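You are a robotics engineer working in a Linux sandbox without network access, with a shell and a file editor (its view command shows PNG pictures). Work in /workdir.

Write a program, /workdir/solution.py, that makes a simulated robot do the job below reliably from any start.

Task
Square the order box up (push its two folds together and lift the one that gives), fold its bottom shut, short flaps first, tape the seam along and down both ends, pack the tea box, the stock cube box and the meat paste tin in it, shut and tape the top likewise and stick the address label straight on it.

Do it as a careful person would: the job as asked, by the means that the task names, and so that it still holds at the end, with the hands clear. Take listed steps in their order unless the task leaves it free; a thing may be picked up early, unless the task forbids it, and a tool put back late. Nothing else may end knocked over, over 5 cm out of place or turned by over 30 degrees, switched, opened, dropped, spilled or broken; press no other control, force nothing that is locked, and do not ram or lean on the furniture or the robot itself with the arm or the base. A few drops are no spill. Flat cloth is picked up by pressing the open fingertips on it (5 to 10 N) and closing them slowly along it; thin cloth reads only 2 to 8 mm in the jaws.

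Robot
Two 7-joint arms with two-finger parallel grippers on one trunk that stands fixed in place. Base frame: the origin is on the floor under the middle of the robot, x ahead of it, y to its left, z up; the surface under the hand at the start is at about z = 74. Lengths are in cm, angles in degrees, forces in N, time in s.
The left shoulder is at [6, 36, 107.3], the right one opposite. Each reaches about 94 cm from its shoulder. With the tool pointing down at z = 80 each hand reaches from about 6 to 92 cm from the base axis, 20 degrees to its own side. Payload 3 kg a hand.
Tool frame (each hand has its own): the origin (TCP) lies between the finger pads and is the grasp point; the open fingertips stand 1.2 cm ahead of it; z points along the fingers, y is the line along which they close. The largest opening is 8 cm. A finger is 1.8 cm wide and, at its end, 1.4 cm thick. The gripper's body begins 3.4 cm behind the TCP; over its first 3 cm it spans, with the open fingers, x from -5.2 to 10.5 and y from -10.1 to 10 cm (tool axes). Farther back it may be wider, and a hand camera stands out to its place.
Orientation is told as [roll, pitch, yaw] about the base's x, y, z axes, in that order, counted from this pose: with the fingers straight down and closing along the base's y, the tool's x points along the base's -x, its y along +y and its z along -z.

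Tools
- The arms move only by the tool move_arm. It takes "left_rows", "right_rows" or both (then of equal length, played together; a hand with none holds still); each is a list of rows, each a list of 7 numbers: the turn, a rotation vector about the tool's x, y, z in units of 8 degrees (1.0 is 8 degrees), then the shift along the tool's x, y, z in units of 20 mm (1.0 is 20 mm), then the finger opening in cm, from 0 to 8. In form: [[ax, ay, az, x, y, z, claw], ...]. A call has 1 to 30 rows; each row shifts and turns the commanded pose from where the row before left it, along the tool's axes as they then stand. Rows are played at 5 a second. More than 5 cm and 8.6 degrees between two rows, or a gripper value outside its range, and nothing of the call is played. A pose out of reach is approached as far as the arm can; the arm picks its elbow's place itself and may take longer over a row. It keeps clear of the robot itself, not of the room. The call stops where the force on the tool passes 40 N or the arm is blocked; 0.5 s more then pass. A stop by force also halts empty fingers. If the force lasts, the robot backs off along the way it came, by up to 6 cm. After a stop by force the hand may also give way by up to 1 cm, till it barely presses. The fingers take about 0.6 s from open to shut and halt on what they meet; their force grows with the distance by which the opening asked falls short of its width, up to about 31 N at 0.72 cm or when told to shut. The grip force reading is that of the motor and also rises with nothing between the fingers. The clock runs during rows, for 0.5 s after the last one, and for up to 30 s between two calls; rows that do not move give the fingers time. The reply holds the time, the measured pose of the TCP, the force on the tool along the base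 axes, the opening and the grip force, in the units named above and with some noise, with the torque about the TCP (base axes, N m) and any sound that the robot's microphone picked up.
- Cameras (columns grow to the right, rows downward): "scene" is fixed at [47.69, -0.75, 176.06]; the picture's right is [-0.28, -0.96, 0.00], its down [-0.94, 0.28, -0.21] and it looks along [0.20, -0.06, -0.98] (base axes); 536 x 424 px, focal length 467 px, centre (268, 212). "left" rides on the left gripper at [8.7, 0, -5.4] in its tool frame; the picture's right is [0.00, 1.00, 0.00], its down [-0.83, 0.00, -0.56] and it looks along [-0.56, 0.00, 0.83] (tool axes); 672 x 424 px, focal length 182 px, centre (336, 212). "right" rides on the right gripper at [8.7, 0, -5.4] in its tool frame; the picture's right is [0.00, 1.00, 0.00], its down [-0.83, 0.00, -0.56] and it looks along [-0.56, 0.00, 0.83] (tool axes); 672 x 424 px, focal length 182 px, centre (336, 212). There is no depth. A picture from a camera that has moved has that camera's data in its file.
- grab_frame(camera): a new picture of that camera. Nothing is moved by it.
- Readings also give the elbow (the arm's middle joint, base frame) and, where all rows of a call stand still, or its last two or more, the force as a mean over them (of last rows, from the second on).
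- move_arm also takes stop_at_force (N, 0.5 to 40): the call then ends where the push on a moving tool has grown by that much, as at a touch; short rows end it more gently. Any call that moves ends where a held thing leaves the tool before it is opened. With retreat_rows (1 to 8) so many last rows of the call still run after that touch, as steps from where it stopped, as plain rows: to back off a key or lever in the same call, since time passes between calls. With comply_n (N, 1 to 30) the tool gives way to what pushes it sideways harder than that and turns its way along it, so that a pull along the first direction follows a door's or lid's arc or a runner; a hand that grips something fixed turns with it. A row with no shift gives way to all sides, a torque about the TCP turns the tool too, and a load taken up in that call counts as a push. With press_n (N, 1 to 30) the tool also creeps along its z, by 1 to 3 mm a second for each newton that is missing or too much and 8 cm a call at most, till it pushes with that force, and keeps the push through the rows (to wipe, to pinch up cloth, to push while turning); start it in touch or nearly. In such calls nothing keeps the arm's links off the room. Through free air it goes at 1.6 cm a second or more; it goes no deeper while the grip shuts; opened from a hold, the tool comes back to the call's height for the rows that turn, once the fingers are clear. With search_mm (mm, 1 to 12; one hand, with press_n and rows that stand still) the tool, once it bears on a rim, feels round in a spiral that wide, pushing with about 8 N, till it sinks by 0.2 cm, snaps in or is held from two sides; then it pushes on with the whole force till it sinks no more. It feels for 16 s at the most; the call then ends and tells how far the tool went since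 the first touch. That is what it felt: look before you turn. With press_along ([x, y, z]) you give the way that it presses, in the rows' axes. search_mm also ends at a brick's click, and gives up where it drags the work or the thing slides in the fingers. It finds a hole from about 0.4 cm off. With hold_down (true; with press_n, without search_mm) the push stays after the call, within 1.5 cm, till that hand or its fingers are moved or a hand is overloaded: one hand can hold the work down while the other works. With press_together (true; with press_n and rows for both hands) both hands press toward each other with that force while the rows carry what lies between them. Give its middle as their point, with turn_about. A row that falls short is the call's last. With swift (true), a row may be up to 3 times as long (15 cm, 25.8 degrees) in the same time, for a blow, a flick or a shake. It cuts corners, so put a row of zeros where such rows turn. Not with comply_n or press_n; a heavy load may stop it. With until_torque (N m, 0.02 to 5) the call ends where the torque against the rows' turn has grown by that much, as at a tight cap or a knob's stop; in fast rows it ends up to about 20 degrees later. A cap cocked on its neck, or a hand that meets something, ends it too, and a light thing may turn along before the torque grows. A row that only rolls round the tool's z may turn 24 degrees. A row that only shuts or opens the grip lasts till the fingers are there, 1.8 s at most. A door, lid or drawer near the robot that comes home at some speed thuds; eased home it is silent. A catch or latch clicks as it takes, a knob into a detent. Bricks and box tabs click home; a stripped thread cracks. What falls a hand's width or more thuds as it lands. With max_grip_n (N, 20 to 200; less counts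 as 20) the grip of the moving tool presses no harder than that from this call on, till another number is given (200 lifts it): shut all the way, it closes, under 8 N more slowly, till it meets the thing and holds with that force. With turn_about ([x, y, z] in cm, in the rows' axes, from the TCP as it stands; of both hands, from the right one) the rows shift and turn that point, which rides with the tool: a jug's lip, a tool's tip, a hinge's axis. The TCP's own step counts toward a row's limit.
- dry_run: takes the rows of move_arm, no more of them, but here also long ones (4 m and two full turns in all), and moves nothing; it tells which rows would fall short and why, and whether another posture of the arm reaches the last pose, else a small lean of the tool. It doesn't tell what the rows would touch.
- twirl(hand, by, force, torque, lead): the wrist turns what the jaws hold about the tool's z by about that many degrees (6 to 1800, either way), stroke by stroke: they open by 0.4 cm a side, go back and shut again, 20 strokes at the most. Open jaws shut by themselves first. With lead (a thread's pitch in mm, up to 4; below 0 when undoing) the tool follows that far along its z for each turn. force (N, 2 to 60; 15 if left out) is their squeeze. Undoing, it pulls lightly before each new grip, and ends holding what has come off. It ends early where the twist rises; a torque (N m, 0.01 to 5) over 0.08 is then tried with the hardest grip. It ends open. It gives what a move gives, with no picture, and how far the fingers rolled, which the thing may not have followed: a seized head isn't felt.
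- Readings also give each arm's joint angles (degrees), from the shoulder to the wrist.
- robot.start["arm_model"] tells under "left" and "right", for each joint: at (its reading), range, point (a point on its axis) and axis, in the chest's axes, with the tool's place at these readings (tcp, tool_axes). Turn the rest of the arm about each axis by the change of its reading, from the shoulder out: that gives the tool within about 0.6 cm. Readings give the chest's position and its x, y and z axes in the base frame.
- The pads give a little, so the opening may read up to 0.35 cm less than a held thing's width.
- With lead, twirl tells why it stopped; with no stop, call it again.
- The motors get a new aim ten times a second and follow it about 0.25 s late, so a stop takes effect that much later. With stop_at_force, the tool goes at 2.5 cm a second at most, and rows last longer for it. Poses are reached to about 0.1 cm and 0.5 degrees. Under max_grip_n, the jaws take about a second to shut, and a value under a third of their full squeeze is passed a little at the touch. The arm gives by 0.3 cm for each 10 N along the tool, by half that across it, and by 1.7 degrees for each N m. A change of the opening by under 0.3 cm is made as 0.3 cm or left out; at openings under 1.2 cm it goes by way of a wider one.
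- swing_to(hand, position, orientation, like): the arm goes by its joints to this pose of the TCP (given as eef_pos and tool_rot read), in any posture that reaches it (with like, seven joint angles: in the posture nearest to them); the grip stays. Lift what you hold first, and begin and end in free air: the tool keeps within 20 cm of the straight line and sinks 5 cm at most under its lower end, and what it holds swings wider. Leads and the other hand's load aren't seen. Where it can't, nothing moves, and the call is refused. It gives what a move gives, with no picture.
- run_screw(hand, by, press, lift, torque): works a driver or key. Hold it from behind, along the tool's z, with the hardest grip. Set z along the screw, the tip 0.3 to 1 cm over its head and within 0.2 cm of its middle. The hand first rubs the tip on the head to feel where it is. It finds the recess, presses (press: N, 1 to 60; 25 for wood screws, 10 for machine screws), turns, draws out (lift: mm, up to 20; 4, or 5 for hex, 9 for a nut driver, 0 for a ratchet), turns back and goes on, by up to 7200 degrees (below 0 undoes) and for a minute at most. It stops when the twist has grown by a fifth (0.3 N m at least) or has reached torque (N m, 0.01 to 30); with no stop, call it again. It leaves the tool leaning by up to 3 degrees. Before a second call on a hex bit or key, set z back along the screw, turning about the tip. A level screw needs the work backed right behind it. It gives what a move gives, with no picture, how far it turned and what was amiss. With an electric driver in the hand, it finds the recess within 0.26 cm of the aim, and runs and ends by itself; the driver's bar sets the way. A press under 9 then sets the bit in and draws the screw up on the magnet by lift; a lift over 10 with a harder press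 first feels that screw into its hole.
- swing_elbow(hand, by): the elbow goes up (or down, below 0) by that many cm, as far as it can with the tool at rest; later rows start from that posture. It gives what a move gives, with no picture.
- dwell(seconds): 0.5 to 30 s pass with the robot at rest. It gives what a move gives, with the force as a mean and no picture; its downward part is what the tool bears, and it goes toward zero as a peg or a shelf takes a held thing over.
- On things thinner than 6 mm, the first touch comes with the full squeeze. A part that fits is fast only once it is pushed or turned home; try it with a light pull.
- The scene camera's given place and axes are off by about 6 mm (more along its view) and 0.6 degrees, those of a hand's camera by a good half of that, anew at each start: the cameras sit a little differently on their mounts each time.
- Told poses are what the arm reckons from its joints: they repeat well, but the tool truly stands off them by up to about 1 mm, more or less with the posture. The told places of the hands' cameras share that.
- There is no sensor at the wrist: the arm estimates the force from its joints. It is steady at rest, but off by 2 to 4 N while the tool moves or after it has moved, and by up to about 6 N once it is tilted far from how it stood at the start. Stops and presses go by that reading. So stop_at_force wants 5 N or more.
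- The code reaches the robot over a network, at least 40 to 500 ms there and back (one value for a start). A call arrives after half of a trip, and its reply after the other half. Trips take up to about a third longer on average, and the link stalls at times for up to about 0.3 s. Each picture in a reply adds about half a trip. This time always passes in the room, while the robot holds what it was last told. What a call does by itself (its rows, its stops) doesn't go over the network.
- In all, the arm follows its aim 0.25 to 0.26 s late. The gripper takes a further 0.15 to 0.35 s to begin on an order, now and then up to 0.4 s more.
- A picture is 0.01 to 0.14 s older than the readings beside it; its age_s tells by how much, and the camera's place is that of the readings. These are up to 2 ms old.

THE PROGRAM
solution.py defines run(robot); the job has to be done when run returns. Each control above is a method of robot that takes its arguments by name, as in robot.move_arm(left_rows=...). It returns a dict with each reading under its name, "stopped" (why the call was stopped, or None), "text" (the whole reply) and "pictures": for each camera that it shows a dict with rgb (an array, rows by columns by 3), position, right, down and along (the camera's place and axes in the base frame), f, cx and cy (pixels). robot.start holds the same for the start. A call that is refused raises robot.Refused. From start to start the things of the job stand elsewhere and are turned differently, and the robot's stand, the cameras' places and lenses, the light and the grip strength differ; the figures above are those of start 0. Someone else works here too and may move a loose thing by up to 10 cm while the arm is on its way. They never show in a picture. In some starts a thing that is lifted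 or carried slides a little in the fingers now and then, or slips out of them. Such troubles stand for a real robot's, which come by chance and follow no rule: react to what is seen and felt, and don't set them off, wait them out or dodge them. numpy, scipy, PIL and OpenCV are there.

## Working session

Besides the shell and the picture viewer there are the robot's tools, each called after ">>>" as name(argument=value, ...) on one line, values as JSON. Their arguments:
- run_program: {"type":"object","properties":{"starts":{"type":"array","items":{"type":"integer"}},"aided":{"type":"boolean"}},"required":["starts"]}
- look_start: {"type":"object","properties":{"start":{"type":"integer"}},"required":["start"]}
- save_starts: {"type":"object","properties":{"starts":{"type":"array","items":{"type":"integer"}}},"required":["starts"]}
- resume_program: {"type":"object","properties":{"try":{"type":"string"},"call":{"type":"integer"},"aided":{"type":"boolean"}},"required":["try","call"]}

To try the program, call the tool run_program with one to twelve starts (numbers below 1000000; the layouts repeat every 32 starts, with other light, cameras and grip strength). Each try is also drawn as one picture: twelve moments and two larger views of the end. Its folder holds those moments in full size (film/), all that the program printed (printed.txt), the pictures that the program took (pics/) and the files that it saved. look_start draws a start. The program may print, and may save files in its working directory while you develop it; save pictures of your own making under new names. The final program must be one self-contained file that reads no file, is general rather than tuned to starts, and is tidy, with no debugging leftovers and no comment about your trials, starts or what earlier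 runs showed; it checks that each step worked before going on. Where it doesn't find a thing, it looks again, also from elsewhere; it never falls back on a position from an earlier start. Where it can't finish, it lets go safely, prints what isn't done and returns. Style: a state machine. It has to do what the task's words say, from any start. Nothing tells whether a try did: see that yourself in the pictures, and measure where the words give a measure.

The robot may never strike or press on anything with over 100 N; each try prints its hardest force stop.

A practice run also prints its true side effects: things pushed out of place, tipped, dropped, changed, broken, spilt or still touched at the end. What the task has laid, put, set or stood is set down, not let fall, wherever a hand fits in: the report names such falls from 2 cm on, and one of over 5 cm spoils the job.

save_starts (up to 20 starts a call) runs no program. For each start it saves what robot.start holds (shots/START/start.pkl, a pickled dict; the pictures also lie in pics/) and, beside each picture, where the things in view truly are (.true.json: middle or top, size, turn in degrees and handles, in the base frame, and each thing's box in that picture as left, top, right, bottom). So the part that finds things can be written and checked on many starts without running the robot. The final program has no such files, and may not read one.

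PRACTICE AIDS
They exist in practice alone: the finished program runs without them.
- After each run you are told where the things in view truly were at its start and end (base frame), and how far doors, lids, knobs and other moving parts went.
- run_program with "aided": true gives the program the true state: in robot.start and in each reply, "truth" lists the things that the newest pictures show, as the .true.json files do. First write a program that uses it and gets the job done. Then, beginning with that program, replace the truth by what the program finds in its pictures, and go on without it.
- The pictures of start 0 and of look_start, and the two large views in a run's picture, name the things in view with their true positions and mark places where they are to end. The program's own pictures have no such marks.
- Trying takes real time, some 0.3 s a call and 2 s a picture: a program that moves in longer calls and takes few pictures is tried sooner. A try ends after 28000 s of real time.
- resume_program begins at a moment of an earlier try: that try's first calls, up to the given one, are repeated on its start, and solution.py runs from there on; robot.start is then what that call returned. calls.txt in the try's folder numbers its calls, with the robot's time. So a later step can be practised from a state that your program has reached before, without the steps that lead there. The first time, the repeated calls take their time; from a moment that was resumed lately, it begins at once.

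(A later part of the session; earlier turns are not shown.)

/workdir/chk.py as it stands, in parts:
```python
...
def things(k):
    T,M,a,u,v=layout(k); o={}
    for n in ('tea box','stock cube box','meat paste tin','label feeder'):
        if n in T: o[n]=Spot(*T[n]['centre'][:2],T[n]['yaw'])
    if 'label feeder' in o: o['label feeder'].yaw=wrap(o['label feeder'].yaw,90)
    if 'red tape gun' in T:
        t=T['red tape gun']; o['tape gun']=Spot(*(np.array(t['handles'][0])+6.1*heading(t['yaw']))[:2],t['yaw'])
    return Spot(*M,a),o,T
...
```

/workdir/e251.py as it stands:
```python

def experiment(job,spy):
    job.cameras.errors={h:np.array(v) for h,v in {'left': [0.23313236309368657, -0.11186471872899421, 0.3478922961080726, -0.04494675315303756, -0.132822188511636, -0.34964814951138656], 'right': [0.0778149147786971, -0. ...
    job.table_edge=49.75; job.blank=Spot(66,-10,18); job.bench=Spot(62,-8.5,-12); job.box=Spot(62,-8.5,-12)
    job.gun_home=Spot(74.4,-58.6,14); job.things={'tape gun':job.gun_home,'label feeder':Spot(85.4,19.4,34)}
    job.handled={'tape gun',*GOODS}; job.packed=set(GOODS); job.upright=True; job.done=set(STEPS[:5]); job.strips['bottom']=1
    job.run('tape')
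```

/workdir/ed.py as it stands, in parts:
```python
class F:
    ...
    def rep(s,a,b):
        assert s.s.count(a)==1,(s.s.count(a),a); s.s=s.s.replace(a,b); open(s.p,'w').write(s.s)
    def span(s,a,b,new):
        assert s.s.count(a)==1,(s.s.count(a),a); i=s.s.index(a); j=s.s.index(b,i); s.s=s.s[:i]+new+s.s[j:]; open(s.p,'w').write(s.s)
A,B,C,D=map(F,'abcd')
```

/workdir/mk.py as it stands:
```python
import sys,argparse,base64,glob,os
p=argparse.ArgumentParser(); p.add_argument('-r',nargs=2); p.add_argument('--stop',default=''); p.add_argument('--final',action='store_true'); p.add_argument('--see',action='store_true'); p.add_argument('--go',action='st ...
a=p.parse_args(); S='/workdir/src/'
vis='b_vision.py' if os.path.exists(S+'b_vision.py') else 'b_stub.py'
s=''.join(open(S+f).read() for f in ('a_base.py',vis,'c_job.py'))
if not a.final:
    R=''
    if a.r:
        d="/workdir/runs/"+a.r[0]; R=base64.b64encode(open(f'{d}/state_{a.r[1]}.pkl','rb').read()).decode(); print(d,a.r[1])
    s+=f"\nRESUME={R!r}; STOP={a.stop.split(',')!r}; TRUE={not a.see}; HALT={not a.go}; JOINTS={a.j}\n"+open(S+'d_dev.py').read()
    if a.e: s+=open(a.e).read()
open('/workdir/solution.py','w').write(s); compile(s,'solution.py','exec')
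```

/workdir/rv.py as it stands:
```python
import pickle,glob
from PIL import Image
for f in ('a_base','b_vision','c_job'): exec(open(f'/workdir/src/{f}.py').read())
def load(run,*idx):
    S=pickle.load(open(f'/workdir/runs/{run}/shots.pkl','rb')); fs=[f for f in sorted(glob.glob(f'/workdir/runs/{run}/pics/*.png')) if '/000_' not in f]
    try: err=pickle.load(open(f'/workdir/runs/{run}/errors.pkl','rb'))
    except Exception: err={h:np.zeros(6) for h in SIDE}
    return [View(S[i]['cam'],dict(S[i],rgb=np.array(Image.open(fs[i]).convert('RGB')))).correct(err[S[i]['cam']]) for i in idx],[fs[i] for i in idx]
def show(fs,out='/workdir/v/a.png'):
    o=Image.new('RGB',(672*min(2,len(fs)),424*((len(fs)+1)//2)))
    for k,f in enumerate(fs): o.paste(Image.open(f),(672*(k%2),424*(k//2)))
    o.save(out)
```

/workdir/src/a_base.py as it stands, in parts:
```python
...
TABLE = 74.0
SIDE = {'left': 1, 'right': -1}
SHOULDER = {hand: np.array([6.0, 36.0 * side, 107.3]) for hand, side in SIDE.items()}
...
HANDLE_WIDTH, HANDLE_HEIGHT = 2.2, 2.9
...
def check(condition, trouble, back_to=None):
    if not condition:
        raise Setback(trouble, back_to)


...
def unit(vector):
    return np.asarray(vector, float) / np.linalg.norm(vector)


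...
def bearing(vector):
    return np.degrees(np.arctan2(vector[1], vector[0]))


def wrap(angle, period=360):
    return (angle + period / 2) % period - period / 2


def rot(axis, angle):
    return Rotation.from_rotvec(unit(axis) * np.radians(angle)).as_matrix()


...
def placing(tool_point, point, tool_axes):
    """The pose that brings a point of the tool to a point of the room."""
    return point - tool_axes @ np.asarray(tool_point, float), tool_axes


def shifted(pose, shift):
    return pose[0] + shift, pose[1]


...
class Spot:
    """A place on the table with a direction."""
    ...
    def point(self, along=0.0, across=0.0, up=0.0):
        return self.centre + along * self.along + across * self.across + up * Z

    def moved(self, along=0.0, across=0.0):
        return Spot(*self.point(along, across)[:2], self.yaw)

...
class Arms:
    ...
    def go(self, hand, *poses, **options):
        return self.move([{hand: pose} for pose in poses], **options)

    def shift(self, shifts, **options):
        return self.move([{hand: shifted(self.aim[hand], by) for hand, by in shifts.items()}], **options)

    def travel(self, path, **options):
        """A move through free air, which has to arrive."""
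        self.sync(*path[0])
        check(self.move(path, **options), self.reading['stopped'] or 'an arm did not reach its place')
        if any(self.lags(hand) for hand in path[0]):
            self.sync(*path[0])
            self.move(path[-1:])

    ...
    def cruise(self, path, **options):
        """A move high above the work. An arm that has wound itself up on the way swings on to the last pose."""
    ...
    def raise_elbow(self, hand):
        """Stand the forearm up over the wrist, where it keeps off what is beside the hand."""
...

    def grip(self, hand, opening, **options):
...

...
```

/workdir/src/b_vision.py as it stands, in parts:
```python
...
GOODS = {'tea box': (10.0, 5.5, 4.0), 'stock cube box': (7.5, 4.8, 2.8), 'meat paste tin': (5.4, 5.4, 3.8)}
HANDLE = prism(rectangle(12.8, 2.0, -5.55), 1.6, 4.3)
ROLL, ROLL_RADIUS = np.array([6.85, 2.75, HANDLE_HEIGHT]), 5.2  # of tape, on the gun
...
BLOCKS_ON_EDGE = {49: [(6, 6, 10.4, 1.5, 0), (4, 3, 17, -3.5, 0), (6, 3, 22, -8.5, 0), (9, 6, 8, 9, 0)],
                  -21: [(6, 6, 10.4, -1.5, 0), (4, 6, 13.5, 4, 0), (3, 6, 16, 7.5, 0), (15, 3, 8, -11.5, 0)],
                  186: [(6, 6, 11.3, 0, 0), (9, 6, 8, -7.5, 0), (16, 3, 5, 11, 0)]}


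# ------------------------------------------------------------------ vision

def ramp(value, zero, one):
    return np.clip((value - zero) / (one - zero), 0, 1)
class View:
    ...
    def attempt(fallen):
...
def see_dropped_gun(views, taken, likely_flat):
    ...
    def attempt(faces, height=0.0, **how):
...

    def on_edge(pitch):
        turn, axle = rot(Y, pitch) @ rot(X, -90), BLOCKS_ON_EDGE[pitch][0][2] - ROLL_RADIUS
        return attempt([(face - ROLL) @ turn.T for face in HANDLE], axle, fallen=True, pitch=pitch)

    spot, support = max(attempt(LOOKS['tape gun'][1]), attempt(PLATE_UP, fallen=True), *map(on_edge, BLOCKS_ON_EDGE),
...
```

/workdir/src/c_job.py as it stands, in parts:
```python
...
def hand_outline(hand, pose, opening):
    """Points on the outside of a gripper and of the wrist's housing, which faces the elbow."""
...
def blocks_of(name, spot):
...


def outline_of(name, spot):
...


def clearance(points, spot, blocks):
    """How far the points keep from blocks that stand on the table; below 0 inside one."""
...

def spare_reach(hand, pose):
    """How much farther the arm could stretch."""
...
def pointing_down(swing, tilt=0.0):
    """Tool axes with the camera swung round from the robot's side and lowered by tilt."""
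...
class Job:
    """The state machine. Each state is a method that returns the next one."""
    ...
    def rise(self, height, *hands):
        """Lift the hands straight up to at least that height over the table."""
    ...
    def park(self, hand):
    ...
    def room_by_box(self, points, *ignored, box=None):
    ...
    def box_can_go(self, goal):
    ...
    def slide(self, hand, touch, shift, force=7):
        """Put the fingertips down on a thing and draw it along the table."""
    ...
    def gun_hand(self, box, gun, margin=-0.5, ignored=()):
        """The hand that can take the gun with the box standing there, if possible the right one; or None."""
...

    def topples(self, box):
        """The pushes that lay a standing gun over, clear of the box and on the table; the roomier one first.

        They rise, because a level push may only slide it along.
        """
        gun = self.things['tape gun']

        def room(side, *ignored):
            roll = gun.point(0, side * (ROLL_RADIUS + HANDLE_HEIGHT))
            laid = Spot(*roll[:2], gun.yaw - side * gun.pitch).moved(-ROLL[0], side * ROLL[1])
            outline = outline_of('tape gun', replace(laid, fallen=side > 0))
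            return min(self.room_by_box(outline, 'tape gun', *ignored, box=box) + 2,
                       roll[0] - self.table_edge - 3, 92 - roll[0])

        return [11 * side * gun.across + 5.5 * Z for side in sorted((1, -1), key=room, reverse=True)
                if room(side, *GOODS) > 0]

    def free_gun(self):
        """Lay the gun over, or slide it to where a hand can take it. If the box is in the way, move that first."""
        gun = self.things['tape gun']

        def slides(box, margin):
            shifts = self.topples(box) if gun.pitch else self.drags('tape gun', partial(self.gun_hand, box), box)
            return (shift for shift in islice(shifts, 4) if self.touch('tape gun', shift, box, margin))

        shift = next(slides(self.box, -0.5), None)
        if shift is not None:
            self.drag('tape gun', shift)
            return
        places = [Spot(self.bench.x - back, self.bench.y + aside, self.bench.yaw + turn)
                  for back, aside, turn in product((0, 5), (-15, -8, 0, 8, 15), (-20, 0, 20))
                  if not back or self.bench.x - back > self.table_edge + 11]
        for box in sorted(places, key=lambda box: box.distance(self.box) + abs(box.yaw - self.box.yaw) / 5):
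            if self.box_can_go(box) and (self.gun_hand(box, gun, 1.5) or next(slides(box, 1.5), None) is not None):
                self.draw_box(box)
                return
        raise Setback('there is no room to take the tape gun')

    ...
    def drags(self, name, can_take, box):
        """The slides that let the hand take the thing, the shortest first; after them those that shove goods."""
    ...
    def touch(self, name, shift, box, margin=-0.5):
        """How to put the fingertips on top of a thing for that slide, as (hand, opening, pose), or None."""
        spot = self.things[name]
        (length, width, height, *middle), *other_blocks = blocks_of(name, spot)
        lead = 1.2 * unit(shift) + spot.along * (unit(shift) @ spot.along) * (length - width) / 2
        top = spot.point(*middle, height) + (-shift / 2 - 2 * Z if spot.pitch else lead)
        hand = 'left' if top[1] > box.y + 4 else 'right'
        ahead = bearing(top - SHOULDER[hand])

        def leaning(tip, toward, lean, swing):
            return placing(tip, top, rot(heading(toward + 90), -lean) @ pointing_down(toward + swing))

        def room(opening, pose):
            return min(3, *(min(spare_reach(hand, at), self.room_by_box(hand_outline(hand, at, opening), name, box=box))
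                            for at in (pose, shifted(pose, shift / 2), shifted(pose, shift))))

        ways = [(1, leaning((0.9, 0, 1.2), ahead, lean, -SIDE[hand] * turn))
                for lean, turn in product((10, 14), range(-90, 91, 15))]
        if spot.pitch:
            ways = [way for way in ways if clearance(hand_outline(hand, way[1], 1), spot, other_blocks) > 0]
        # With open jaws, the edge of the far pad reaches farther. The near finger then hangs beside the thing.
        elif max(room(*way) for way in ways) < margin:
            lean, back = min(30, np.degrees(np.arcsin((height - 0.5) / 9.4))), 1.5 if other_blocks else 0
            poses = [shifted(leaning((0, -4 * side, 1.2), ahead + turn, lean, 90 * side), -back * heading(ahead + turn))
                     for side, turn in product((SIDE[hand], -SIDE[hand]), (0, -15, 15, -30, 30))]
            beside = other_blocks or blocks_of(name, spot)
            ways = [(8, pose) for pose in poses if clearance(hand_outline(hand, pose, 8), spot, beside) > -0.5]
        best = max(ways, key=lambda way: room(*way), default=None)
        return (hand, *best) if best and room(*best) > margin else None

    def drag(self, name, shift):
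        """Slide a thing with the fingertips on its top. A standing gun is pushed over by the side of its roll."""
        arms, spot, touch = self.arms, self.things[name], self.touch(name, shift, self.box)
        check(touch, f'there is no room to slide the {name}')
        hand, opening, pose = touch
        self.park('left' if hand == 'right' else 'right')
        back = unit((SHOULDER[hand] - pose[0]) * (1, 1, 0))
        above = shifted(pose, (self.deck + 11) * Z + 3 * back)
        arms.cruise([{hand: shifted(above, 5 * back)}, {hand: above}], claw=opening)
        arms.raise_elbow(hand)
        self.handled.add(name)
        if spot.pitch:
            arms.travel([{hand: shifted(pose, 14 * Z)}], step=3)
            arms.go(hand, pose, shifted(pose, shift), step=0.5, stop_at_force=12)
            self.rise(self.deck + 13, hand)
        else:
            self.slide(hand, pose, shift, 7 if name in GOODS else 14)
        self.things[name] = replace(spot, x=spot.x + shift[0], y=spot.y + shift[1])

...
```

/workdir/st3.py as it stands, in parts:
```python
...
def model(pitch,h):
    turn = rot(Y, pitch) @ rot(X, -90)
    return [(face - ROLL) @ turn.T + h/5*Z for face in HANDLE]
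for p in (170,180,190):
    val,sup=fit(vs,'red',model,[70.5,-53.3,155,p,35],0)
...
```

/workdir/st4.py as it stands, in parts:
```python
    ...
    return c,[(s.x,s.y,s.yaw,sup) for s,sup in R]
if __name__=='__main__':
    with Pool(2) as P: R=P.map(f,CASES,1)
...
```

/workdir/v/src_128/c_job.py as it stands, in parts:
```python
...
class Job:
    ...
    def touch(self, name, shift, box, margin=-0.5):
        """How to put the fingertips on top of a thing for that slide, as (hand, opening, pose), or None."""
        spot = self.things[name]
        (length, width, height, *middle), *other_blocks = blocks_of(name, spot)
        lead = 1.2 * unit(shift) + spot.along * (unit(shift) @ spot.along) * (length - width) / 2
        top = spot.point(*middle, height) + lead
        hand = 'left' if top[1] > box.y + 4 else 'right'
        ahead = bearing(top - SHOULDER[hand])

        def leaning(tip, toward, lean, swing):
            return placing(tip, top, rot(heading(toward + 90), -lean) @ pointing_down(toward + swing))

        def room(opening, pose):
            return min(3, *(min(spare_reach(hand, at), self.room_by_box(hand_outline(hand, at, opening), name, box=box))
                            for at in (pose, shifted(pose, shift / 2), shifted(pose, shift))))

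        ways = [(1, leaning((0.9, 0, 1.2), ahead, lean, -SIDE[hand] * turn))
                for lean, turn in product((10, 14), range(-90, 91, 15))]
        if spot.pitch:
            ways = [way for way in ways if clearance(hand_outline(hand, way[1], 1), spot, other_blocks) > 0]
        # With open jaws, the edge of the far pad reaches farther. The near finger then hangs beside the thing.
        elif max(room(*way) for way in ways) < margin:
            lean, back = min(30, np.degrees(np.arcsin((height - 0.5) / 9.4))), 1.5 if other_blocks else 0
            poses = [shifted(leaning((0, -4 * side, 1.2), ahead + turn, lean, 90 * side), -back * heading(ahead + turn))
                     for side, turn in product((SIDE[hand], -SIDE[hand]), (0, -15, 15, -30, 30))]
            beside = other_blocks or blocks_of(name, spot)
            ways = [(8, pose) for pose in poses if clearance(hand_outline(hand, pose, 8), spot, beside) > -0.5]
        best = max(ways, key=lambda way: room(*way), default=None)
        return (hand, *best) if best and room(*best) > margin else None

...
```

```bash
cd /workdir; python - <<'E'
from ed import *
C.span("    def topples(self, box):","        places = [Spot(self.bench.x - back",'''    def toppling(self, box, margin):
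        """The roomiest way to take a standing gun by its roll and lean it over, as (hand, poses), or None."""
        name, gun = 'tape gun', self.things['tape gun']
        (_, _, height, _, _), *other_blocks = blocks_of(name, gun)
        hand = 'left' if gun.y > box.y + 4 else 'right'
        easy = bearing(gun.centre - SHOULDER[hand]) - 30 * SIDE[hand]

        def room_to_lie(side):
            roll = gun.point(0, side * (height - HANDLE_HEIGHT))
            laid = Spot(*roll[:2], gun.yaw - side * gun.pitch).moved(-ROLL[0], side * ROLL[1])
            outline = outline_of(name, replace(laid, fallen=side > 0))
            return min(self.room_by_box(outline, name, box=box) + 2, roll[0] - self.table_edge - 3, 92 - roll[0])

        ways = []
        for side, turn, lean in product((1, -1), (0, 180), range(-40, 41, 10)):
            swing, edge = easy + wrap(gun.yaw + turn - easy), gun.point(0, side * HANDLE_HEIGHT)
            position, tool_axes = placing((0, 0, 4), gun.point(up=height - ROLL_RADIUS),
                                          rot(gun.across, lean) @ pointing_down(swing))
            poses = [(edge + tip @ (position - edge), tip @ tool_axes)
                     for tip in (rot(gun.along, -side * angle) for angle in (0, 15, 30, 45))]
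            room = min(room_to_lie(side), clearance(hand_outline(hand, poses[0], 8), gun, other_blocks) + 1,
                       *(min(spare_reach(hand, pose), self.room_by_box(hand_outline(hand, pose, 8), name, box=box))
                         for pose in poses))
            if room > margin and abs(swing - easy) < 125:
                ways.append((min(room, 3) - abs(lean) / 40 - abs(swing - easy) / 100 - side / 4, poses))
        return (hand, max(ways, key=lambda way: way[0])[1]) if ways else None

    def topple(self, hand, poses):
        arms, near = self.arms, shifted(poses[0], -8 * poses[0][1][:, 2])
        self.reach_over(hand, near, 8)
        arms.travel([{hand: near}], step=3)
        check(arms.go(hand, poses[0], step=0.5, stop_at_force=10), 'the hand came down on the tape gun')
        arms.grip(hand, 0, max_grip_n=20)
        arms.go(hand, *poses[1:], step=0.6, turn=3, stop_at_force=15)
        arms.grip(hand, 8)
        arms.shift({hand: -6 * arms.aim[hand][1][:, 2]}, step=1)
        self.rise(self.deck + 13, hand)

    def free_gun(self):
        """Lay the gun over, or slide it to where a hand can take it. If the box is in the way, move that first."""
        name, gun = 'tape gun', self.things['tape gun']

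        def remedy(box, margin):
            if gun.pitch:
                way = self.toppling(box, margin)
                return way and partial(self.topple, *way)
            shifts = islice(self.drags(name, partial(self.gun_hand, box), box), 4)
            return next((partial(self.drag, name, shift) for shift in shifts if self.touch(name, shift, box, margin)),
                        None)

        if act := remedy(self.box, -0.5):
            act()
            return
''')
C.rep("(self.gun_hand(box, gun, 1.5) or next(slides(box, 1.5), None) is not None)","(self.gun_hand(box, gun, 1.5) or remedy(box, 1.5))")
C.rep("""        top = spot.point(*middle, height) + (-shift / 2 - 2 * Z if spot.pitch else lead)
""","""        top = spot.point(*middle, height) + lead
""")
C.rep("""        if spot.pitch:
            ways = [way for way in ways if clearance(hand_outline(hand, way[1], 1), spot, other_blocks) > 0]
        # With open jaws, the edge of the far pad reaches farther. The near finger then hangs beside the thing.
        elif max(""","""        # With open jaws, the edge of the far pad reaches farther. The near finger then hangs beside the thing.
        if max(""")
C.span("    def drag(self, name, shift):","        self.things[name] = replace(spot, x=spot.x + shift[0]",'''    def reach_over(self, hand, pose, opening):
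        """Bring the hand high over a pose beside the box, with the other one out of the way."""
        self.park('left' if hand == 'right' else 'right')
        back = unit((SHOULDER[hand] - pose[0]) * (1, 1, 0))
        above = shifted(pose, (TABLE + self.deck + 16 - pose[0][2]) * Z + 3 * back)
        self.arms.cruise([{hand: shifted(above, 5 * back)}, {hand: above}], claw=opening)
        self.arms.raise_elbow(hand)

    def drag(self, name, shift):
        """Slide a thing with the fingertips on its top."""
        spot, touch = self.things[name], self.touch(name, shift, self.box)
        check(touch, f'there is no room to slide the {name}')
        hand, opening, pose = touch
        self.reach_over(hand, pose, opening)
        self.handled.add(name)
        self.slide(hand, pose, shift, 7 if name in GOODS else 14)
''')
E
cat ed.py; grep -n "def toppling" -A3 src/c_job.py; grep -n "def drag(" -A12 src/c_job.py; grep -n "if act :=" -A14 src/c_job.py; grep "^==" runs/133_start251/log.txt | head -3; grep "^==" runs/126_start1/log.txt | head -3;  grep "^==" runs/125_start26/log.txt | head -3
```

```text
class F:
    def __init__(s,n): s.p='/workdir/src/'+{'a':'a_base','b':'b_vision','c':'c_job','d':'d_dev'}[n]+'.py'; s.s=open(s.p).read()
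    def rep(s,a,b):
        assert s.s.count(a)==1,(s.s.count(a),a); s.s=s.s.replace(a,b); open(s.p,'w').write(s.s)
    def span(s,a,b,new):
        assert s.s.count(a)==1,(s.s.count(a),a); i=s.s.index(a); j=s.s.index(b,i); s.s=s.s[:i]+new+s.s[j:]; open(s.p,'w').write(s.s)
A,B,C,D=map(F,'abcd')
703:    def toppling(self, box, margin):
704-        """The roomiest way to take a standing gun by its roll and lean it over, as (hand, poses), or None."""
705-        name, gun = 'tape gun', self.things['tape gun']
706-        (_, _, height, _, _), *other_blocks = blocks_of(name, gun)
1145:    def drag(self, name, shift):
1146-        """Slide a thing with the fingertips on its top."""
1147-        spot, touch = self.things[name], self.touch(name, shift, self.box)
1148-        check(touch, f'there is no room to slide the {name}')
1149-        hand, opening, pose = touch
1150-        self.reach_over(hand, pose, opening)
1151-        self.handled.add(name)
1152-        self.slide(hand, pose, shift, 7 if name in GOODS else 14)
1153-        self.things[name] = replace(spot, x=spot.x + shift[0], y=spot.y + shift[1])
1154-
1155-    def holds(self, name):
1156-        """By its width, or by its height if it has fallen on its side."""
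1157-        return any(abs(self.arms.width(STOWAGE[name].hand) - size + 0.1) < 0.4 for size in GOODS[name][1:])
753:        if act := remedy(self.box, -0.5):
754-            act()
755-            return
756-        places = [Spot(self.bench.x - back, self.bench.y + aside, self.bench.yaw + turn)
757-                  for back, aside, turn in product((0, 5), (-15, -8, 0, 8, 15), (-20, 0, 20))
758-                  if not back or self.bench.x - back > self.table_edge + 11]
759-        for box in sorted(places, key=lambda box: box.distance(self.box) + abs(box.yaw - self.box.yaw) / 5):
760-            if self.box_can_go(box) and (self.gun_hand(box, gun, 1.5) or remedy(box, 1.5)):
761-                self.draw_box(box)
762-                return
763-        raise Setback('there is no room to take the tape gun')
764-
765-    def take_gun(self):
766-        """Bring the gun over its own place in the right hand, from wherever it lies, and the box to its bench."""
767-        gun = self.things['tape gun']
== tape call 0 t595
== tape call 49 t702
== tape call 77 t734
== tape call 132 t234
== tape call 176 t318
== tape call 218 t395
== tape call 132 t223
== tape call 175 t296
== tape call 217 t379
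```

```bash
cd /workdir; cat > tp.py <<'E'
from rv import *
j=Job.__new__(Job); j.table_edge=49.75; j.bench=j.box=Spot(62,-8.5,-12)
def show1(g,up):
    j.upright=up; j.things={'tape gun':g,'label feeder':Spot(85.4,19.4,34)}
    w=j.toppling(j.box,-0.5)
    if not w: return None
    h,p=w; return h,np.round(p[0][0]-TABLE*Z,1),np.round(p[0][1][:,2],2),round(bearing(-p[0][1][:,0])),np.round(p[-1][1][:,2],2),round(spare_reach(h,p[-1]),1)
for g,up in ((Spot(71,-53.4,155,True,186),1),(Spot(64.9,-37.7,161,True,-21),1),(Spot(81.1,-43.5,130,True,-21),1),(Spot(81.4,10.7,124.5,True,-21),0),(Spot(64,14,-164,True,49),0)): print(show1(g,up))
rng=np.random.default_rng(0)
for pitch in (49,-21,186):
    n=ok=ok2=0
    for k in range(150):
        g=Spot(rng.uniform(56,84),rng.uniform(-62,20),rng.uniform(-180,180),True,pitch); j.upright=k%2; j.things={'tape gun':g,'label feeder':Spot(85.4,32,0)}
        if j.room_by_box(outline_of('tape gun',g),'tape gun')<0: continue
        n+=1
        if j.toppling(j.box,-0.5): ok+=1; continue
        places=[Spot(j.bench.x-b,j.bench.y+a,j.bench.yaw+t) for b,a,t in product((0,),(-15,-8,0,8,15),(-20,0,20))]
        if any(j.box_can_go(b) and j.toppling(b,1.5) for b in places): ok2+=1
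        else: print('  stuck',pitch,round(g.x),round(g.y),round(g.yaw),j.upright)
    print(pitch,n,ok,ok2)
E
time python tp.py
```

```text
('right', array([ 71. , -53.4,  10.1]), array([ 0.,  0., -1.]), -25, array([-0.3 , -0.64, -0.71]), np.float64(3.8))
('right', array([ 66.8, -38.4,   8.7]), array([-0.47,  0.16, -0.87]), -19, array([-0.27,  0.74, -0.61]), np.float64(8.7))
('right', array([ 81.1, -43.5,   9.2]), array([ 0.,  0., -1.]), 130, array([ 0.54,  0.45, -0.71]), np.float64(15.2))
None
('left', array([63.3, 13.8,  9.1]), array([ 0.17,  0.05, -0.98]), 16, array([ 0.36, -0.62, -0.7 ]), np.float64(28.7))
  stuck 49 61 9 15 1
  stuck 49 64 -27 -170 0
  stuck 49 83 -6 54 1
  stuck 49 70 11 156 0
  stuck 49 82 17 -175 0
  stuck 49 80 18 165 1
  stuck 49 60 18 140 0
  stuck 49 79 -23 -96 1
  stuck 49 66 -27 168 0
  stuck 49 84 -36 -114 1
  stuck 49 83 -14 -65 0
  stuck 49 84 2 -5 0
  stuck 49 76 5 173 1
  stuck 49 80 -27 173 0
  stuck 49 58 -23 -26 1
  stuck 49 82 -6 117 1
  stuck 49 77 -26 32 0
  stuck 49 75 -35 -117 0
  stuck 49 78 -16 -100 0
  stuck 49 67 19 153 0
  stuck 49 59 -25 -38 1
  stuck 49 71 -27 -165 0
  stuck 49 80 5 -39 0
  stuck 49 84 7 100 0
  stuck 49 71 7 -5 0
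49 89 64 0
  stuck -21 83 12 166 1
  stuck -21 80 11 4 1
  stuck -21 77 -26 174 0
  stuck -21 81 10 18 0
  stuck -21 81 9 12 0
-21 71 61 5
  stuck 186 82 -10 -99 1
  stuck 186 81 -4 -106 0
186 82 68 12
real	1m28.640s
user	1m28.558s
sys	0m0.087s
```

```bash
cd /workdir; python - <<'E'
from ed import *
C.rep("""            room = min(room_to_lie(side), clearance(hand_outline(hand, poses[0], 8), gun, other_blocks) + 1,
                       *(min(spare_reach(hand, pose), self.room_by_box(hand_outline(hand, pose, 8), name, box=box))
                         for pose in poses))
            if room > margin and abs(swing - easy) < 125:
                ways.append((min(room, 3) - abs(lean) / 40 - abs(swing - easy) / 100 - side / 4, poses))
""","""            outlines = [hand_outline(hand, pose, 8) for pose in poses]
            room = min(room_to_lie(side), self.room_by_box(np.vstack(outlines), name, box=box),
                       *(spare_reach(hand, pose) - 1 for pose in poses))
            if room > margin and abs(swing - easy) < 125 and clearance(outlines[0], gun, other_blocks) > -0.5:
                ways.append((min(room, 3) - abs(lean) / 40 - abs(swing - easy) / 100 - side / 4, poses))
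""")
E
cat >> tp.py <<'E'
E
python - <<'E'
from rv import *
for pitch in (49,-21,186):
    gun=Spot(70,-40,0,True,pitch); (_,_,h,_,_),*ob=blocks_of('tape gun',gun)
    for turn in (0,180):
        print(pitch,turn,[round(clearance(hand_outline('right',placing((0,0,4),gun.point(up=h-5.2),rot(gun.across,l)@pointing_down(turn)),8),gun,ob),1) for l in range(-40,51,10)])
E
```

```text
49 0 [np.float64(-1.5), np.float64(-1.5), np.float64(-1.5), np.float64(-1.5), np.float64(-0.7), np.float64(-0.0), np.float64(-0.0), np.float64(-0.0), np.float64(0.4), np.float64(-1.3)]
49 180 [np.float64(-1.5), np.float64(-1.5), np.float64(-1.5), np.float64(-1.5), np.float64(-0.7), np.float64(-0.0), np.float64(-0.0), np.float64(-0.1), np.float64(-1.4), np.float64(-1.5)]
-21 0 [np.float64(-0.0), np.float64(-0.0), np.float64(1.6), np.float64(1.1), np.float64(-0.2), np.float64(-1.4), np.float64(-1.4), np.float64(-0.4), np.float64(-1.1), np.float64(-1.7)]
-21 180 [np.float64(0.4), np.float64(2.0), np.float64(0.9), np.float64(-0.4), np.float64(-1.0), np.float64(-1.4), np.float64(-1.4), np.float64(-0.4), np.float64(-1.1), np.float64(-1.7)]
186 0 [np.float64(-0.3), np.float64(1.3), np.float64(1.6), np.float64(2.0), np.float64(2.5), np.float64(3.0), np.float64(3.4), np.float64(3.9), np.float64(3.7), np.float64(2.6)]
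186 180 [np.float64(1.1), np.float64(1.3), np.float64(1.6), np.float64(2.0), np.float64(2.5), np.float64(3.0), np.float64(3.4), np.float64(3.3), np.float64(0.9), np.float64(-0.0)]
```

```bash
cd /workdir; python - <<'E'
from ed import *
C.span("    def toppling(self, box, margin):","    def topple(self, hand, poses):",'''    def toppling(self, box, margin):
        """The roomiest way to take a standing gun by its roll and lean it over, as (hand, poses), or None."""
        name, gun = 'tape gun', self.things['tape gun']
        hand = 'left' if gun.y > box.y + 4 else 'right'
        easy = bearing(gun.centre - SHOULDER[hand]) - 30 * SIDE[hand]
        lean = rot(gun.across, 0.8 * wrap(gun.pitch, 180))  # about square to the gun, clear of its nose and handle
        ways = []
        for side, turn in product((1, -1), (0, 180)):
            swing, edge = easy + wrap(gun.yaw + turn - easy), gun.point(0, side * HANDLE_HEIGHT)
            position, tool_axes = placing((0, 0, 4), gun.point(up=axle_height(gun.pitch)), lean @ pointing_down(swing))
            poses = [(edge + tip @ (position - edge), tip @ tool_axes)
                     for tip in (rot(gun.along, -side * angle) for angle in (0, 20, 40))]
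            roll = edge + side * axle_height(gun.pitch) * gun.across
            laid = Spot(*roll[:2], gun.yaw - side * gun.pitch).moved(-ROLL[0], side * ROLL[1])
            room = min(self.room_by_box(outline_of(name, replace(laid, fallen=side > 0)), name, box=box) + 2,
                       roll[0] - self.table_edge - 3, 92 - roll[0], *(spare_reach(hand, pose) - 1 for pose in poses),
                       *(self.room_by_box(hand_outline(hand, pose, 8), name, box=box) for pose in poses))
            if room > margin and abs(swing - easy) < 125:
                ways.append((min(room, 3) - abs(swing - easy) / 100 - side / 4, poses))
        return (hand, max(ways, key=lambda way: way[0])[1]) if ways else None

''')
B.rep("""        turn, axle = rot(Y, pitch) @ rot(X, -90), BLOCKS_ON_EDGE[pitch][0][2] - ROLL_RADIUS
        return attempt([(face - ROLL) @ turn.T for face in HANDLE], axle, fallen=True, pitch=pitch)
""","""        turn = rot(Y, pitch) @ rot(X, -90)
        return attempt([(face - ROLL) @ turn.T for face in HANDLE], axle_height(pitch), fallen=True, pitch=pitch)
""")
B.rep("""(16, 3, 5, 11, 0)]}
""","""(16, 3, 5, 11, 0)]}


def axle_height(pitch):
    return BLOCKS_ON_EDGE[pitch][0][2] - ROLL_RADIUS
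""")
E
sed -i 's/Spot(85.4,19.4,34)/Spot(85.4,32,0)/' tp.py; time python tp.py
```

```text
('right', array([ 70.7, -53.3,  10.1]), array([ 0.08, -0.04, -1.  ]), -25, array([-0.19, -0.62, -0.76]), np.float64(7.0))
('right', array([ 66. , -38.1,   9. ]), array([-0.27,  0.09, -0.96]), -19, array([-0.07,  0.68, -0.73]), np.float64(15.0))
None
None
None
  stuck 49 82 5 -179 1
  stuck 49 83 -6 54 1
  stuck 49 73 -34 -39 0
  stuck 49 81 -43 44 1
  stuck 49 65 -50 -18 0
  stuck 49 68 16 0 0
  stuck 49 83 -24 93 0
  stuck 49 78 14 -84 0
  stuck 49 83 -32 19 0
  stuck 49 67 13 22 0
  stuck 49 72 -46 9 1
  stuck 49 83 -14 -65 0
  stuck 49 76 -55 -38 1
  stuck 49 79 -31 -63 1
  stuck 49 84 2 -5 0
  stuck 49 66 -28 15 0
  stuck 49 76 5 173 1
  stuck 49 83 -21 91 1
  stuck 49 72 -54 -39 0
  stuck 49 82 -6 117 1
  stuck 49 77 -26 32 0
  stuck 49 82 -46 4 0
  stuck 49 78 -16 -100 0
  stuck 49 60 -36 78 0
  stuck 49 59 -25 -38 1
  stuck 49 76 -55 -53 1
  stuck 49 80 5 -39 0
  stuck 49 77 -55 -27 0
  stuck 49 59 -62 -64 0
  stuck 49 84 7 100 0
  stuck 49 73 -28 41 1
  stuck 49 71 7 -5 0
49 89 35 22
  stuck -21 82 -30 -121 0
  stuck -21 81 11 -163 1
  stuck -21 83 12 166 1
  stuck -21 81 -48 -126 1
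  stuck -21 80 11 -153 0
  stuck -21 83 -56 101 0
  stuck -21 83 -59 -156 0
  stuck -21 60 -55 85 0
  stuck -21 80 11 4 1
  stuck -21 77 -26 174 0
  stuck -21 80 -36 -124 1
  stuck -21 79 -55 149 1
  stuck -21 81 -43 -168 1
  stuck -21 81 10 18 0
  stuck -21 81 9 12 0
-21 71 47 9
  stuck 186 82 -10 -99 1
  stuck 186 70 -26 37 0
  stuck 186 82 4 -37 1
  stuck 186 79 -24 20 1
  stuck 186 81 -61 37 0
  stuck 186 81 -4 -106 0
  stuck 186 81 4 -64 1
  stuck 186 58 -60 -102 0
  stuck 186 83 -55 -129 1
  stuck 186 80 0 -55 1
186 82 58 14
real	0m13.937s
user	0m14.057s
sys	0m0.048s
```

```bash
cd /workdir; python - <<'E'
from ed import *
C.span("    def toppling(self, box, margin):","    def topple(self, hand, poses):",'''    def toppling(self, box, gun, margin=-0.5, ignored=()):
        """The roomiest way to take a standing gun by its roll and lean it over, as (hand, poses), or None."""
        hand, axle = 'left' if gun.y > box.y + 4 else 'right', axle_height(gun.pitch)
        easy = bearing(gun.centre - SHOULDER[hand]) - 30 * SIDE[hand]
        lean = rot(gun.across, 0.8 * wrap(gun.pitch, 180))  # about square to the gun, clear of its nose and handle
        ways = []
        for side, turn in product((1, -1), (0, 180)):
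            swing, edge = easy + wrap(gun.yaw + turn - easy), gun.point(0, side * HANDLE_HEIGHT)
            position, tool_axes = placing((0, 0, 4), gun.point(up=axle), lean @ pointing_down(swing))
            poses = [(edge + tip @ (position - edge), tip @ tool_axes)
                     for tip in (rot(gun.along, -side * angle) for angle in (0, 20, 40))]
            roll = edge + side * axle * gun.across
            laid = Spot(*roll[:2], gun.yaw - side * gun.pitch).moved(-ROLL[0], side * ROLL[1])
            room = min(roll[0] - self.table_edge - 3, 92 - roll[0], *(spare_reach(hand, pose) - 1 for pose in poses))
            if room > margin and abs(swing - easy) < 125:
                room_for = partial(self.room_by_box, box=box)
                room = min(room, room_for(outline_of('tape gun', replace(laid, fallen=side > 0)), 'tape gun') + 2,
                           *(room_for(hand_outline(hand, pose, 8), 'tape gun', *ignored) for pose in poses))
                ways += [(min(room, 3) - abs(swing - easy) / 100 - side / 4, poses)] * int(room > margin)
        return (hand, max(ways, key=lambda way: way[0])[1]) if ways else None

''')
C.span("    def free_gun(self):","        places = [Spot(self.bench.x - back",'''    def free_gun(self):
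        """Lay the gun over, or slide it to where a hand can take it. If the box is in the way, move that first."""
        gun = self.things['tape gun']
        can_take = self.toppling if gun.pitch else self.gun_hand

        def slides(box, margin):
            shifts = islice(self.drags('tape gun', partial(can_take, box), box), 4)
            return (shift for shift in shifts if self.touch('tape gun', shift, box, margin))

        way = gun.pitch and self.toppling(self.box, gun)
        if way:
            self.topple(*way)
            return
        shift = next(slides(self.box, -0.5), None)
        if shift is not None:
            self.drag('tape gun', shift)
            return
''')
C.rep("(self.gun_hand(box, gun, 1.5) or remedy(box, 1.5))","(can_take(box, gun, 1.5) or next(slides(box, 1.5), None) is not None)")
C.rep("""        # With open jaws, the edge of the far pad reaches farther. The near finger then hangs beside the thing.
        if max(""","""        if spot.pitch:
            ways = [way for way in ways if clearance(hand_outline(hand, way[1], 1), spot, other_blocks) > 0]
        # With open jaws, the edge of the far pad reaches farther. The near finger then hangs beside the thing.
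        elif max(""")
E
cat > tp.py <<'E'
from rv import *
import time
from multiprocessing import Pool
class J(Job):
    def __init__(s): s.table_edge=49.75; s.bench=s.box=Spot(62,-8.5,-12); s.did=[]
    def topple(s,h,p): s.did.append(('topple',h,np.round(p[-1][1][:,2],2).tolist()))
    def drag(s,n,sh): s.did.append(('drag',sh[:2].tolist())); g=s.things[n]; s.things[n]=replace(g,x=g.x+sh[0],y=g.y+sh[1])
    def draw_box(s,b): s.did.append(('box',)); s.box=b
def f(a):
    g,up=a; j=J(); j.upright=up; j.things={'tape gun':g,'label feeder':Spot(85.4,32,0)}; t=time.time()
    if j.room_by_box(outline_of('tape gun',g),'tape gun')<0: return None
    try:
        for k in range(4):
            j.free_gun()
            if j.did[-1][0]=='topple': break
    except Setback: j.did.append(('STUCK',))
    return (g.pitch,round(g.x),round(g.y),round(g.yaw),up),j.did,round(time.time()-t)
if __name__=='__main__':
    for a in ((Spot(71,-53.4,155,True,186),1),(Spot(64.9,-37.7,161,True,-21),1),(Spot(81.1,-43.5,130,True,-21),1),(Spot(81.4,10.7,124.5,True,-21),0),(Spot(64,14,-164,True,49),0)): print(f(a))
    rng=np.random.default_rng(0)
    L=[(Spot(rng.uniform(56,84),rng.uniform(-62,20),rng.uniform(-180,180),True,p),k%2) for p in (49,-21,186) for k in range(80)]
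    with Pool(2) as P: R=[r for r in P.map(f,L,1) if r]
    for p in (49,-21,186): print(p,Counter('+'.join(d[0] for d in r[1]) for r in R if r[0][0]==p))
    print([r[0] for r in R if r[1][-1][0]!='topple'],max(r[2] for r in R))
E
time python tp.py
```

```text
((186, 71, -53, 155, 1), [('topple', 'right', [-0.19, -0.62, -0.76])], 0)
((-21, 65, -38, 161, 1), [('topple', 'right', [-0.07, 0.68, -0.73])], 0)
((-21, 81, -44, 130, 1), [('drag', [-4.0, 2.0]), ('topple', 'right', [0.29, 0.62, -0.73])], 0)
((-21, 81, 11, 124, 0), [('drag', [-12.0, 14.0]), ('topple', 'left', [0.34, 0.59, -0.73])], 0)
((49, 64, 14, -164, 0), [('drag', [2.0, 4.0]), ('topple', 'left', [0.74, -0.3, -0.59])], 0)
49 Counter({'topple': 19, 'drag+topple': 18, 'STUCK': 4, 'box+drag+topple': 4, 'box+topple': 2})
-21 Counter({'topple': 24, 'drag+topple': 15, 'box+drag+topple': 4, 'STUCK': 1})
186 Counter({'topple': 25, 'drag+topple': 9, 'box+topple': 2, 'STUCK': 1})
[(49, 83, -6, 54, 1), (49, 81, -43, 44, 1), (49, 83, -32, 19, 0), (49, 72, -46, 9, 1), (-21, 82, -6, 117, 1), (186, 83, -3, 148, 0)] 22
real	1m12.440s
user	2m11.641s
sys	0m0.095s
```

```bash
cd /workdir; python mk.py --go --see -j -e e251.py
```

```text
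(no output)
```

>>> resume_program(try="132_start251", call=336, aided=true)

```text
start 251: the program ran to its end; ended at 1408 s after 459 calls; force stops 0; side effects: none; picture: runs/135_start251/film.png
truly, at the start (base frame, cm): order box middle [63.4, -2.1, 74.2], turned -72.0 degrees; tea box middle [70.0, 24.3, 76.0], turned -80.0 degrees; order box inside top [59.2, -3.5, 82.8], turned -72.0 degrees; stock cube box middle [81.2, -36.1, 75.4], turned -80.0 degrees; meat paste tin middle [64.6, -36.1, 75.9], turned -168.0 degrees; address label middle [83.2, 17.9, 81.5], turned -56.0 degrees; order box back bottom flap middle [59.7, -21.2, 75.2], turned to 0.0 degrees (shut 90.0, open 0.0); order box back wall middle [68.6, -18.3, 75.2], turned to 178.0 degrees (shut 90.0, open 0.0); order box left wall middle [62.3, 1.2, 74.9], turned to 2.0 degrees (shut 90.0, open 0.0); order box left top flap middle [70.9, 4.0, 74.9], turned to 0.0 degrees (shut 90.0, open 0.0); order box left bottom flap middle [53.8, -1.5, 74.9], turned to 0.0 degrees (shut 90.0, open 0.0); order box back top flap middle [77.5, -15.4, 75.2], turned to 0.0 degrees (shut 90.0, open 0.0); order box front top flap middle [72.3, 0.8, 74.2], turned to 0.0 degrees (shut 90.0, open 0.0); order box front bottom flap middle [54.5, -5.0, 74.2], turned to 0.0 degrees (shut 90.0, open 0.0); label feeder middle [85.4, 19.4, 77.7], turned -56.0 degrees; red tape gun middle [77.0, -56.1, 76.9], turned 14.0 degrees
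truly, at the end (base frame, cm): order box middle [60.5, -16.9, 79.2], turned 169.0 degrees; address label middle [64.2, -4.0, 84.5], turned -101.0 degrees; order box right top flap middle [54.3, -6.8, 83.9], turned to 90.0 degrees (shut 90.0, open 0.0); order box front top flap middle [61.4, -12.7, 84.3], turned to 90.2 degrees (shut 90.0, open 0.0); order box back top flap middle [62.6, -4.0, 84.3], turned to 90.3 degrees (shut 90.0, open 0.0); order box right wall middle [50.0, -6.0, 79.2], turned to 88.6 degrees (shut 90.0, open 0.0); order box back wall middle [63.4, 0.2, 79.2], turned to 91.4 degrees (shut 90.0, open 0.0); order box left top flap middle [69.7, -9.9, 83.3], turned to 98.4 degrees (shut 90.0, open 0.0); red tape gun middle [75.3, -41.1, 78.9], turned -119.0 degrees
truly, parts that move: order box back bottom flap turns from 90 (shut) to 0 (open) degrees: 0 at the start, 0 to 90 on the way, 90 at the end; order box back wall turns from 90 (shut) to 0 (open) degrees: 178 at the start, 91.3 to 178 on the way, 91.4 at the end; order box left wall turns from 90 (shut) to 0 (open) degrees: 2 at the start, 2 to 88.7 on the way, 88.6 at the end; order box left top flap turns from 90 (shut) to 0 (open) degrees: 0 at the start, 0 to 98.6 on the way, 98.4 at the end; order box left bottom flap turns from 90 (shut) to 0 (open) degrees: 0 at the start, 0 to 89.8 on the way, 89.7 at the end; order box back top flap turns from 90 (shut) to 0 (open) degrees: 0 at the start, 0 to 90.3 on the way, 90.3 at the end; order box front top flap turns from 90 (shut) to 0 (open) degrees: 0 at the start, 0 to 90.3 on the way, 90.2 at the end; order box front bottom flap turns from 90 (shut) to 0 (open) degrees: 0 at the start, 0 to 90 on the way, 90 at the end
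tape: the tape gun did not lie where the right hand could take it
tidy_gun: the tape gun did not lie where the right hand could take it
tidy_gun: the tape gun did not lie where the right hand could take it
tidy_gun: the tape gun did not lie where the right hand could take it
tidy_gun: the tape gun did not lie where the right hand could take it
tidy_gun: the tape gun did not lie where the right hand could take it
tidy_gun: the tape gun did not lie where the right hand could take it
tidy_gun: the tape gun did not lie where the right hand could take it
tidy_gun: the tape gun did not lie where the right hand could take it
tidy_gun: the tape gun did not lie where the right hand could take it
tidy_gun: the tape gun did not lie where the right hand could take it
tidy_gun: the box had to be slid back to its place
Not done: put the tape gun back
```

```bash
cd /workdir; grep -v "THING\|things\|BOX" runs/135_start251/log.txt | sed 's/ q\[[^]]*\]//g' | cut -c1-190 | awk '/DROPPED/{n++; if(n<=4)c=15} c>0{print; c--}' | head -64; grep "DROPPED" runs/135_start251/log.txt | cut -c1-200; grep -n "left the tool\|slip" runs/135_start251/log.txt | cut -c1-200
```

```text
   DROPPED p12 [71.0,-53.4,155.1,186.0] [0.18, 0.18, 0.21, 0.21, 0.07, 0.07, 0.3, 0.3, 0.35, 0.36] ([67.8, -52.0, 78.6], -25.0, 90, [[59.5, -48.2, 75.8]])
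37 t672 l[49.0,13.4,39.0] F[0,0,2] w8.00[-0.2,-20.4,0.2] r[48.9,-30.5,39.0] F[0,-2,-2] w7.97[0.5,-20.2,0.1]  
40 t677 l[42.0,57.8,40.1] F[-2,-1,0] w8.00[-0.3,0.3,-0.1]  
41 t679 r[67.2,-52.3,26.7] F[-1,-1,-1] w7.97[-0.3,-5.0,-25.0]  
42 swing right [-32, 16, 19, 109, -8, 51, 16]
43 t683 r[70.1,-53.1,18.0] F[-1,0,-1] w7.97[0.0,-4.5,-25.0]  
44 t686 r[70.7,-53.4,10.1] F[-1,-1,-1] w7.97[0.0,-4.5,-25.0]  
45 t689 r[70.7,-53.4,10.1] F[-1,-2,-1] w4.99 g20[0.1,-4.5,-25.0]  
46 t692 r[73.7,-46.9,9.6] F[0,1,-5] w4.99 g18[-39.8,-3.4,-22.0]  
47 t694 r[73.7,-46.9,9.6] F[0,1,-1] w8.00[-40.2,-3.8,-22.0]  
48 t696 r[74.9,-43.2,14.2] F[0,0,0] w7.99[-40.2,-3.8,-22.0]  
49 t697 r[74.9,-43.3,23.6] F[0,-1,-1] w7.99[-40.1,-3.8,-22.0]  
SETBACK the tape gun did not lie where the right hand could take it
50 t698 l[42.0,57.9,40.1] F[0,0,1] w8.00[-0.3,0.3,-0.1]  
51 t699 r[74.9,-43.2,23.6] F[0,-1,0] w7.99[-40.2,-3.8,-22.0]  
   DROPPED p47 [81.6,-29.9,-122.1,-21.0] [0.25, 0.25, 0.4, 0.4, 0.08, 0.08, 0.61, 0.61, 0.48, 0.48] ([83.5, -26.4, 78.9], -123.0, 90, [[88.6, -18.5, 77.2]])
149 t890 l[49.2,13.7,38.9] F[-1,-1,2] w8.00[0.1,-20.2,-0.1] r[49.0,-30.5,38.9] F[-2,-1,-1] w8.00[0.1,-19.9,0.4]  
150 swing left [6, -24, 23, 138, 0, 46, 28]
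155 t898 l[38.4,2.0,20.7] F[-2,0,2] w8.00[0.2,-25.1,-13.2]  
157 t899 l[38.4,2.0,27.6] F[-2,1,1] w8.00[0.1,-24.9,-13.1]  
   TAPE p61 True
== tidy_gun call 157 t899
158 t902 l[49.0,13.4,39.0] F[0,0,1] w8.00[0.0,-19.7,-0.1] r[49.0,-30.6,39.0] F[-1,-1,-1] w8.00[0.1,-19.8,-0.1]  
161 t905 l[56.0,25.4,38.0] F[-1,-2,1] w8.00[-0.1,-12.4,0.1] r[56.0,-42.6,38.1] F[-1,0,-1] w8.00[0.0,-12.4,-0.1]  
164 t908 l[44.1,8.6,44.0] F[-2,-1,2] w8.00[-0.1,-21.5,0.0] r[44.2,-25.7,43.9] F[-1,0,0] w8.00[0.1,-21.8,-0.3]  
167 t911 l[48.9,13.3,39.1] F[0,-1,1] w8.00[0.1,-20.2,-0.1] r[48.9,-30.6,39.1] F[-2,-1,1] w8.00[0.1,-20.2,0.1]  
170 t919 l[56.0,25.5,38.0] F[0,0,0] w8.00[0.2,-12.2,-0.2] r[56.0,-42.4,38.0] F[0,-1,0] w8.00[-0.2,-12.2,0.2]  
173 t927 l[44.0,8.4,44.0] F[-2,0,1] w8.00[-0.3,-21.9,0.2] r[44.2,-25.7,44.0] F[-2,-1,0] w8.00[-0.1,-21.7,-0.2]  
176 t934 l[49.0,13.5,39.0] F[-1,-2,2] w8.00[0.2,-20.0,-0.1] r[48.9,-30.5,39.1] F[-2,-1,-2] w8.00[0.1,-20.2,0.2]  
179 t938 l[56.1,25.5,38.0] F[-2,0,1] w8.00[-0.1,-12.2,0.0] r[56.0,-42.6,37.9] F[-1,0,0] w8.00[0.2,-11.8,0.1]  
   DROPPED p12 [71.0,-53.4,155.1,186.0] [0.18, 0.18, 0.21, 0.21, 0.07, 0.07, 0.3, 0.3, 0.35, 0.36] ([67.8, -52.0, 78.6], -25.0, 90, [[59.5, -48.2, 75.8]])
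   DROPPED p47 [81.6,-29.9,-122.1,-21.0] [0.25, 0.25, 0.4, 0.4, 0.08, 0.08, 0.61, 0.61, 0.48, 0.48] ([83.5, -26.4, 78.9], -123.0, 90, [[88.6, -18.5, 77.2]])
93:109 t805 r[64.9,-44.6,26.3] F[-1,-1,-1] w0.00 g30[42.8,53.5,-28.0] q[-20,35,-6,86,50,105,16] L[-1,-1,3] stopped in row 9 (right hand): the held thing left the tool; the commanded pose is now the me
```

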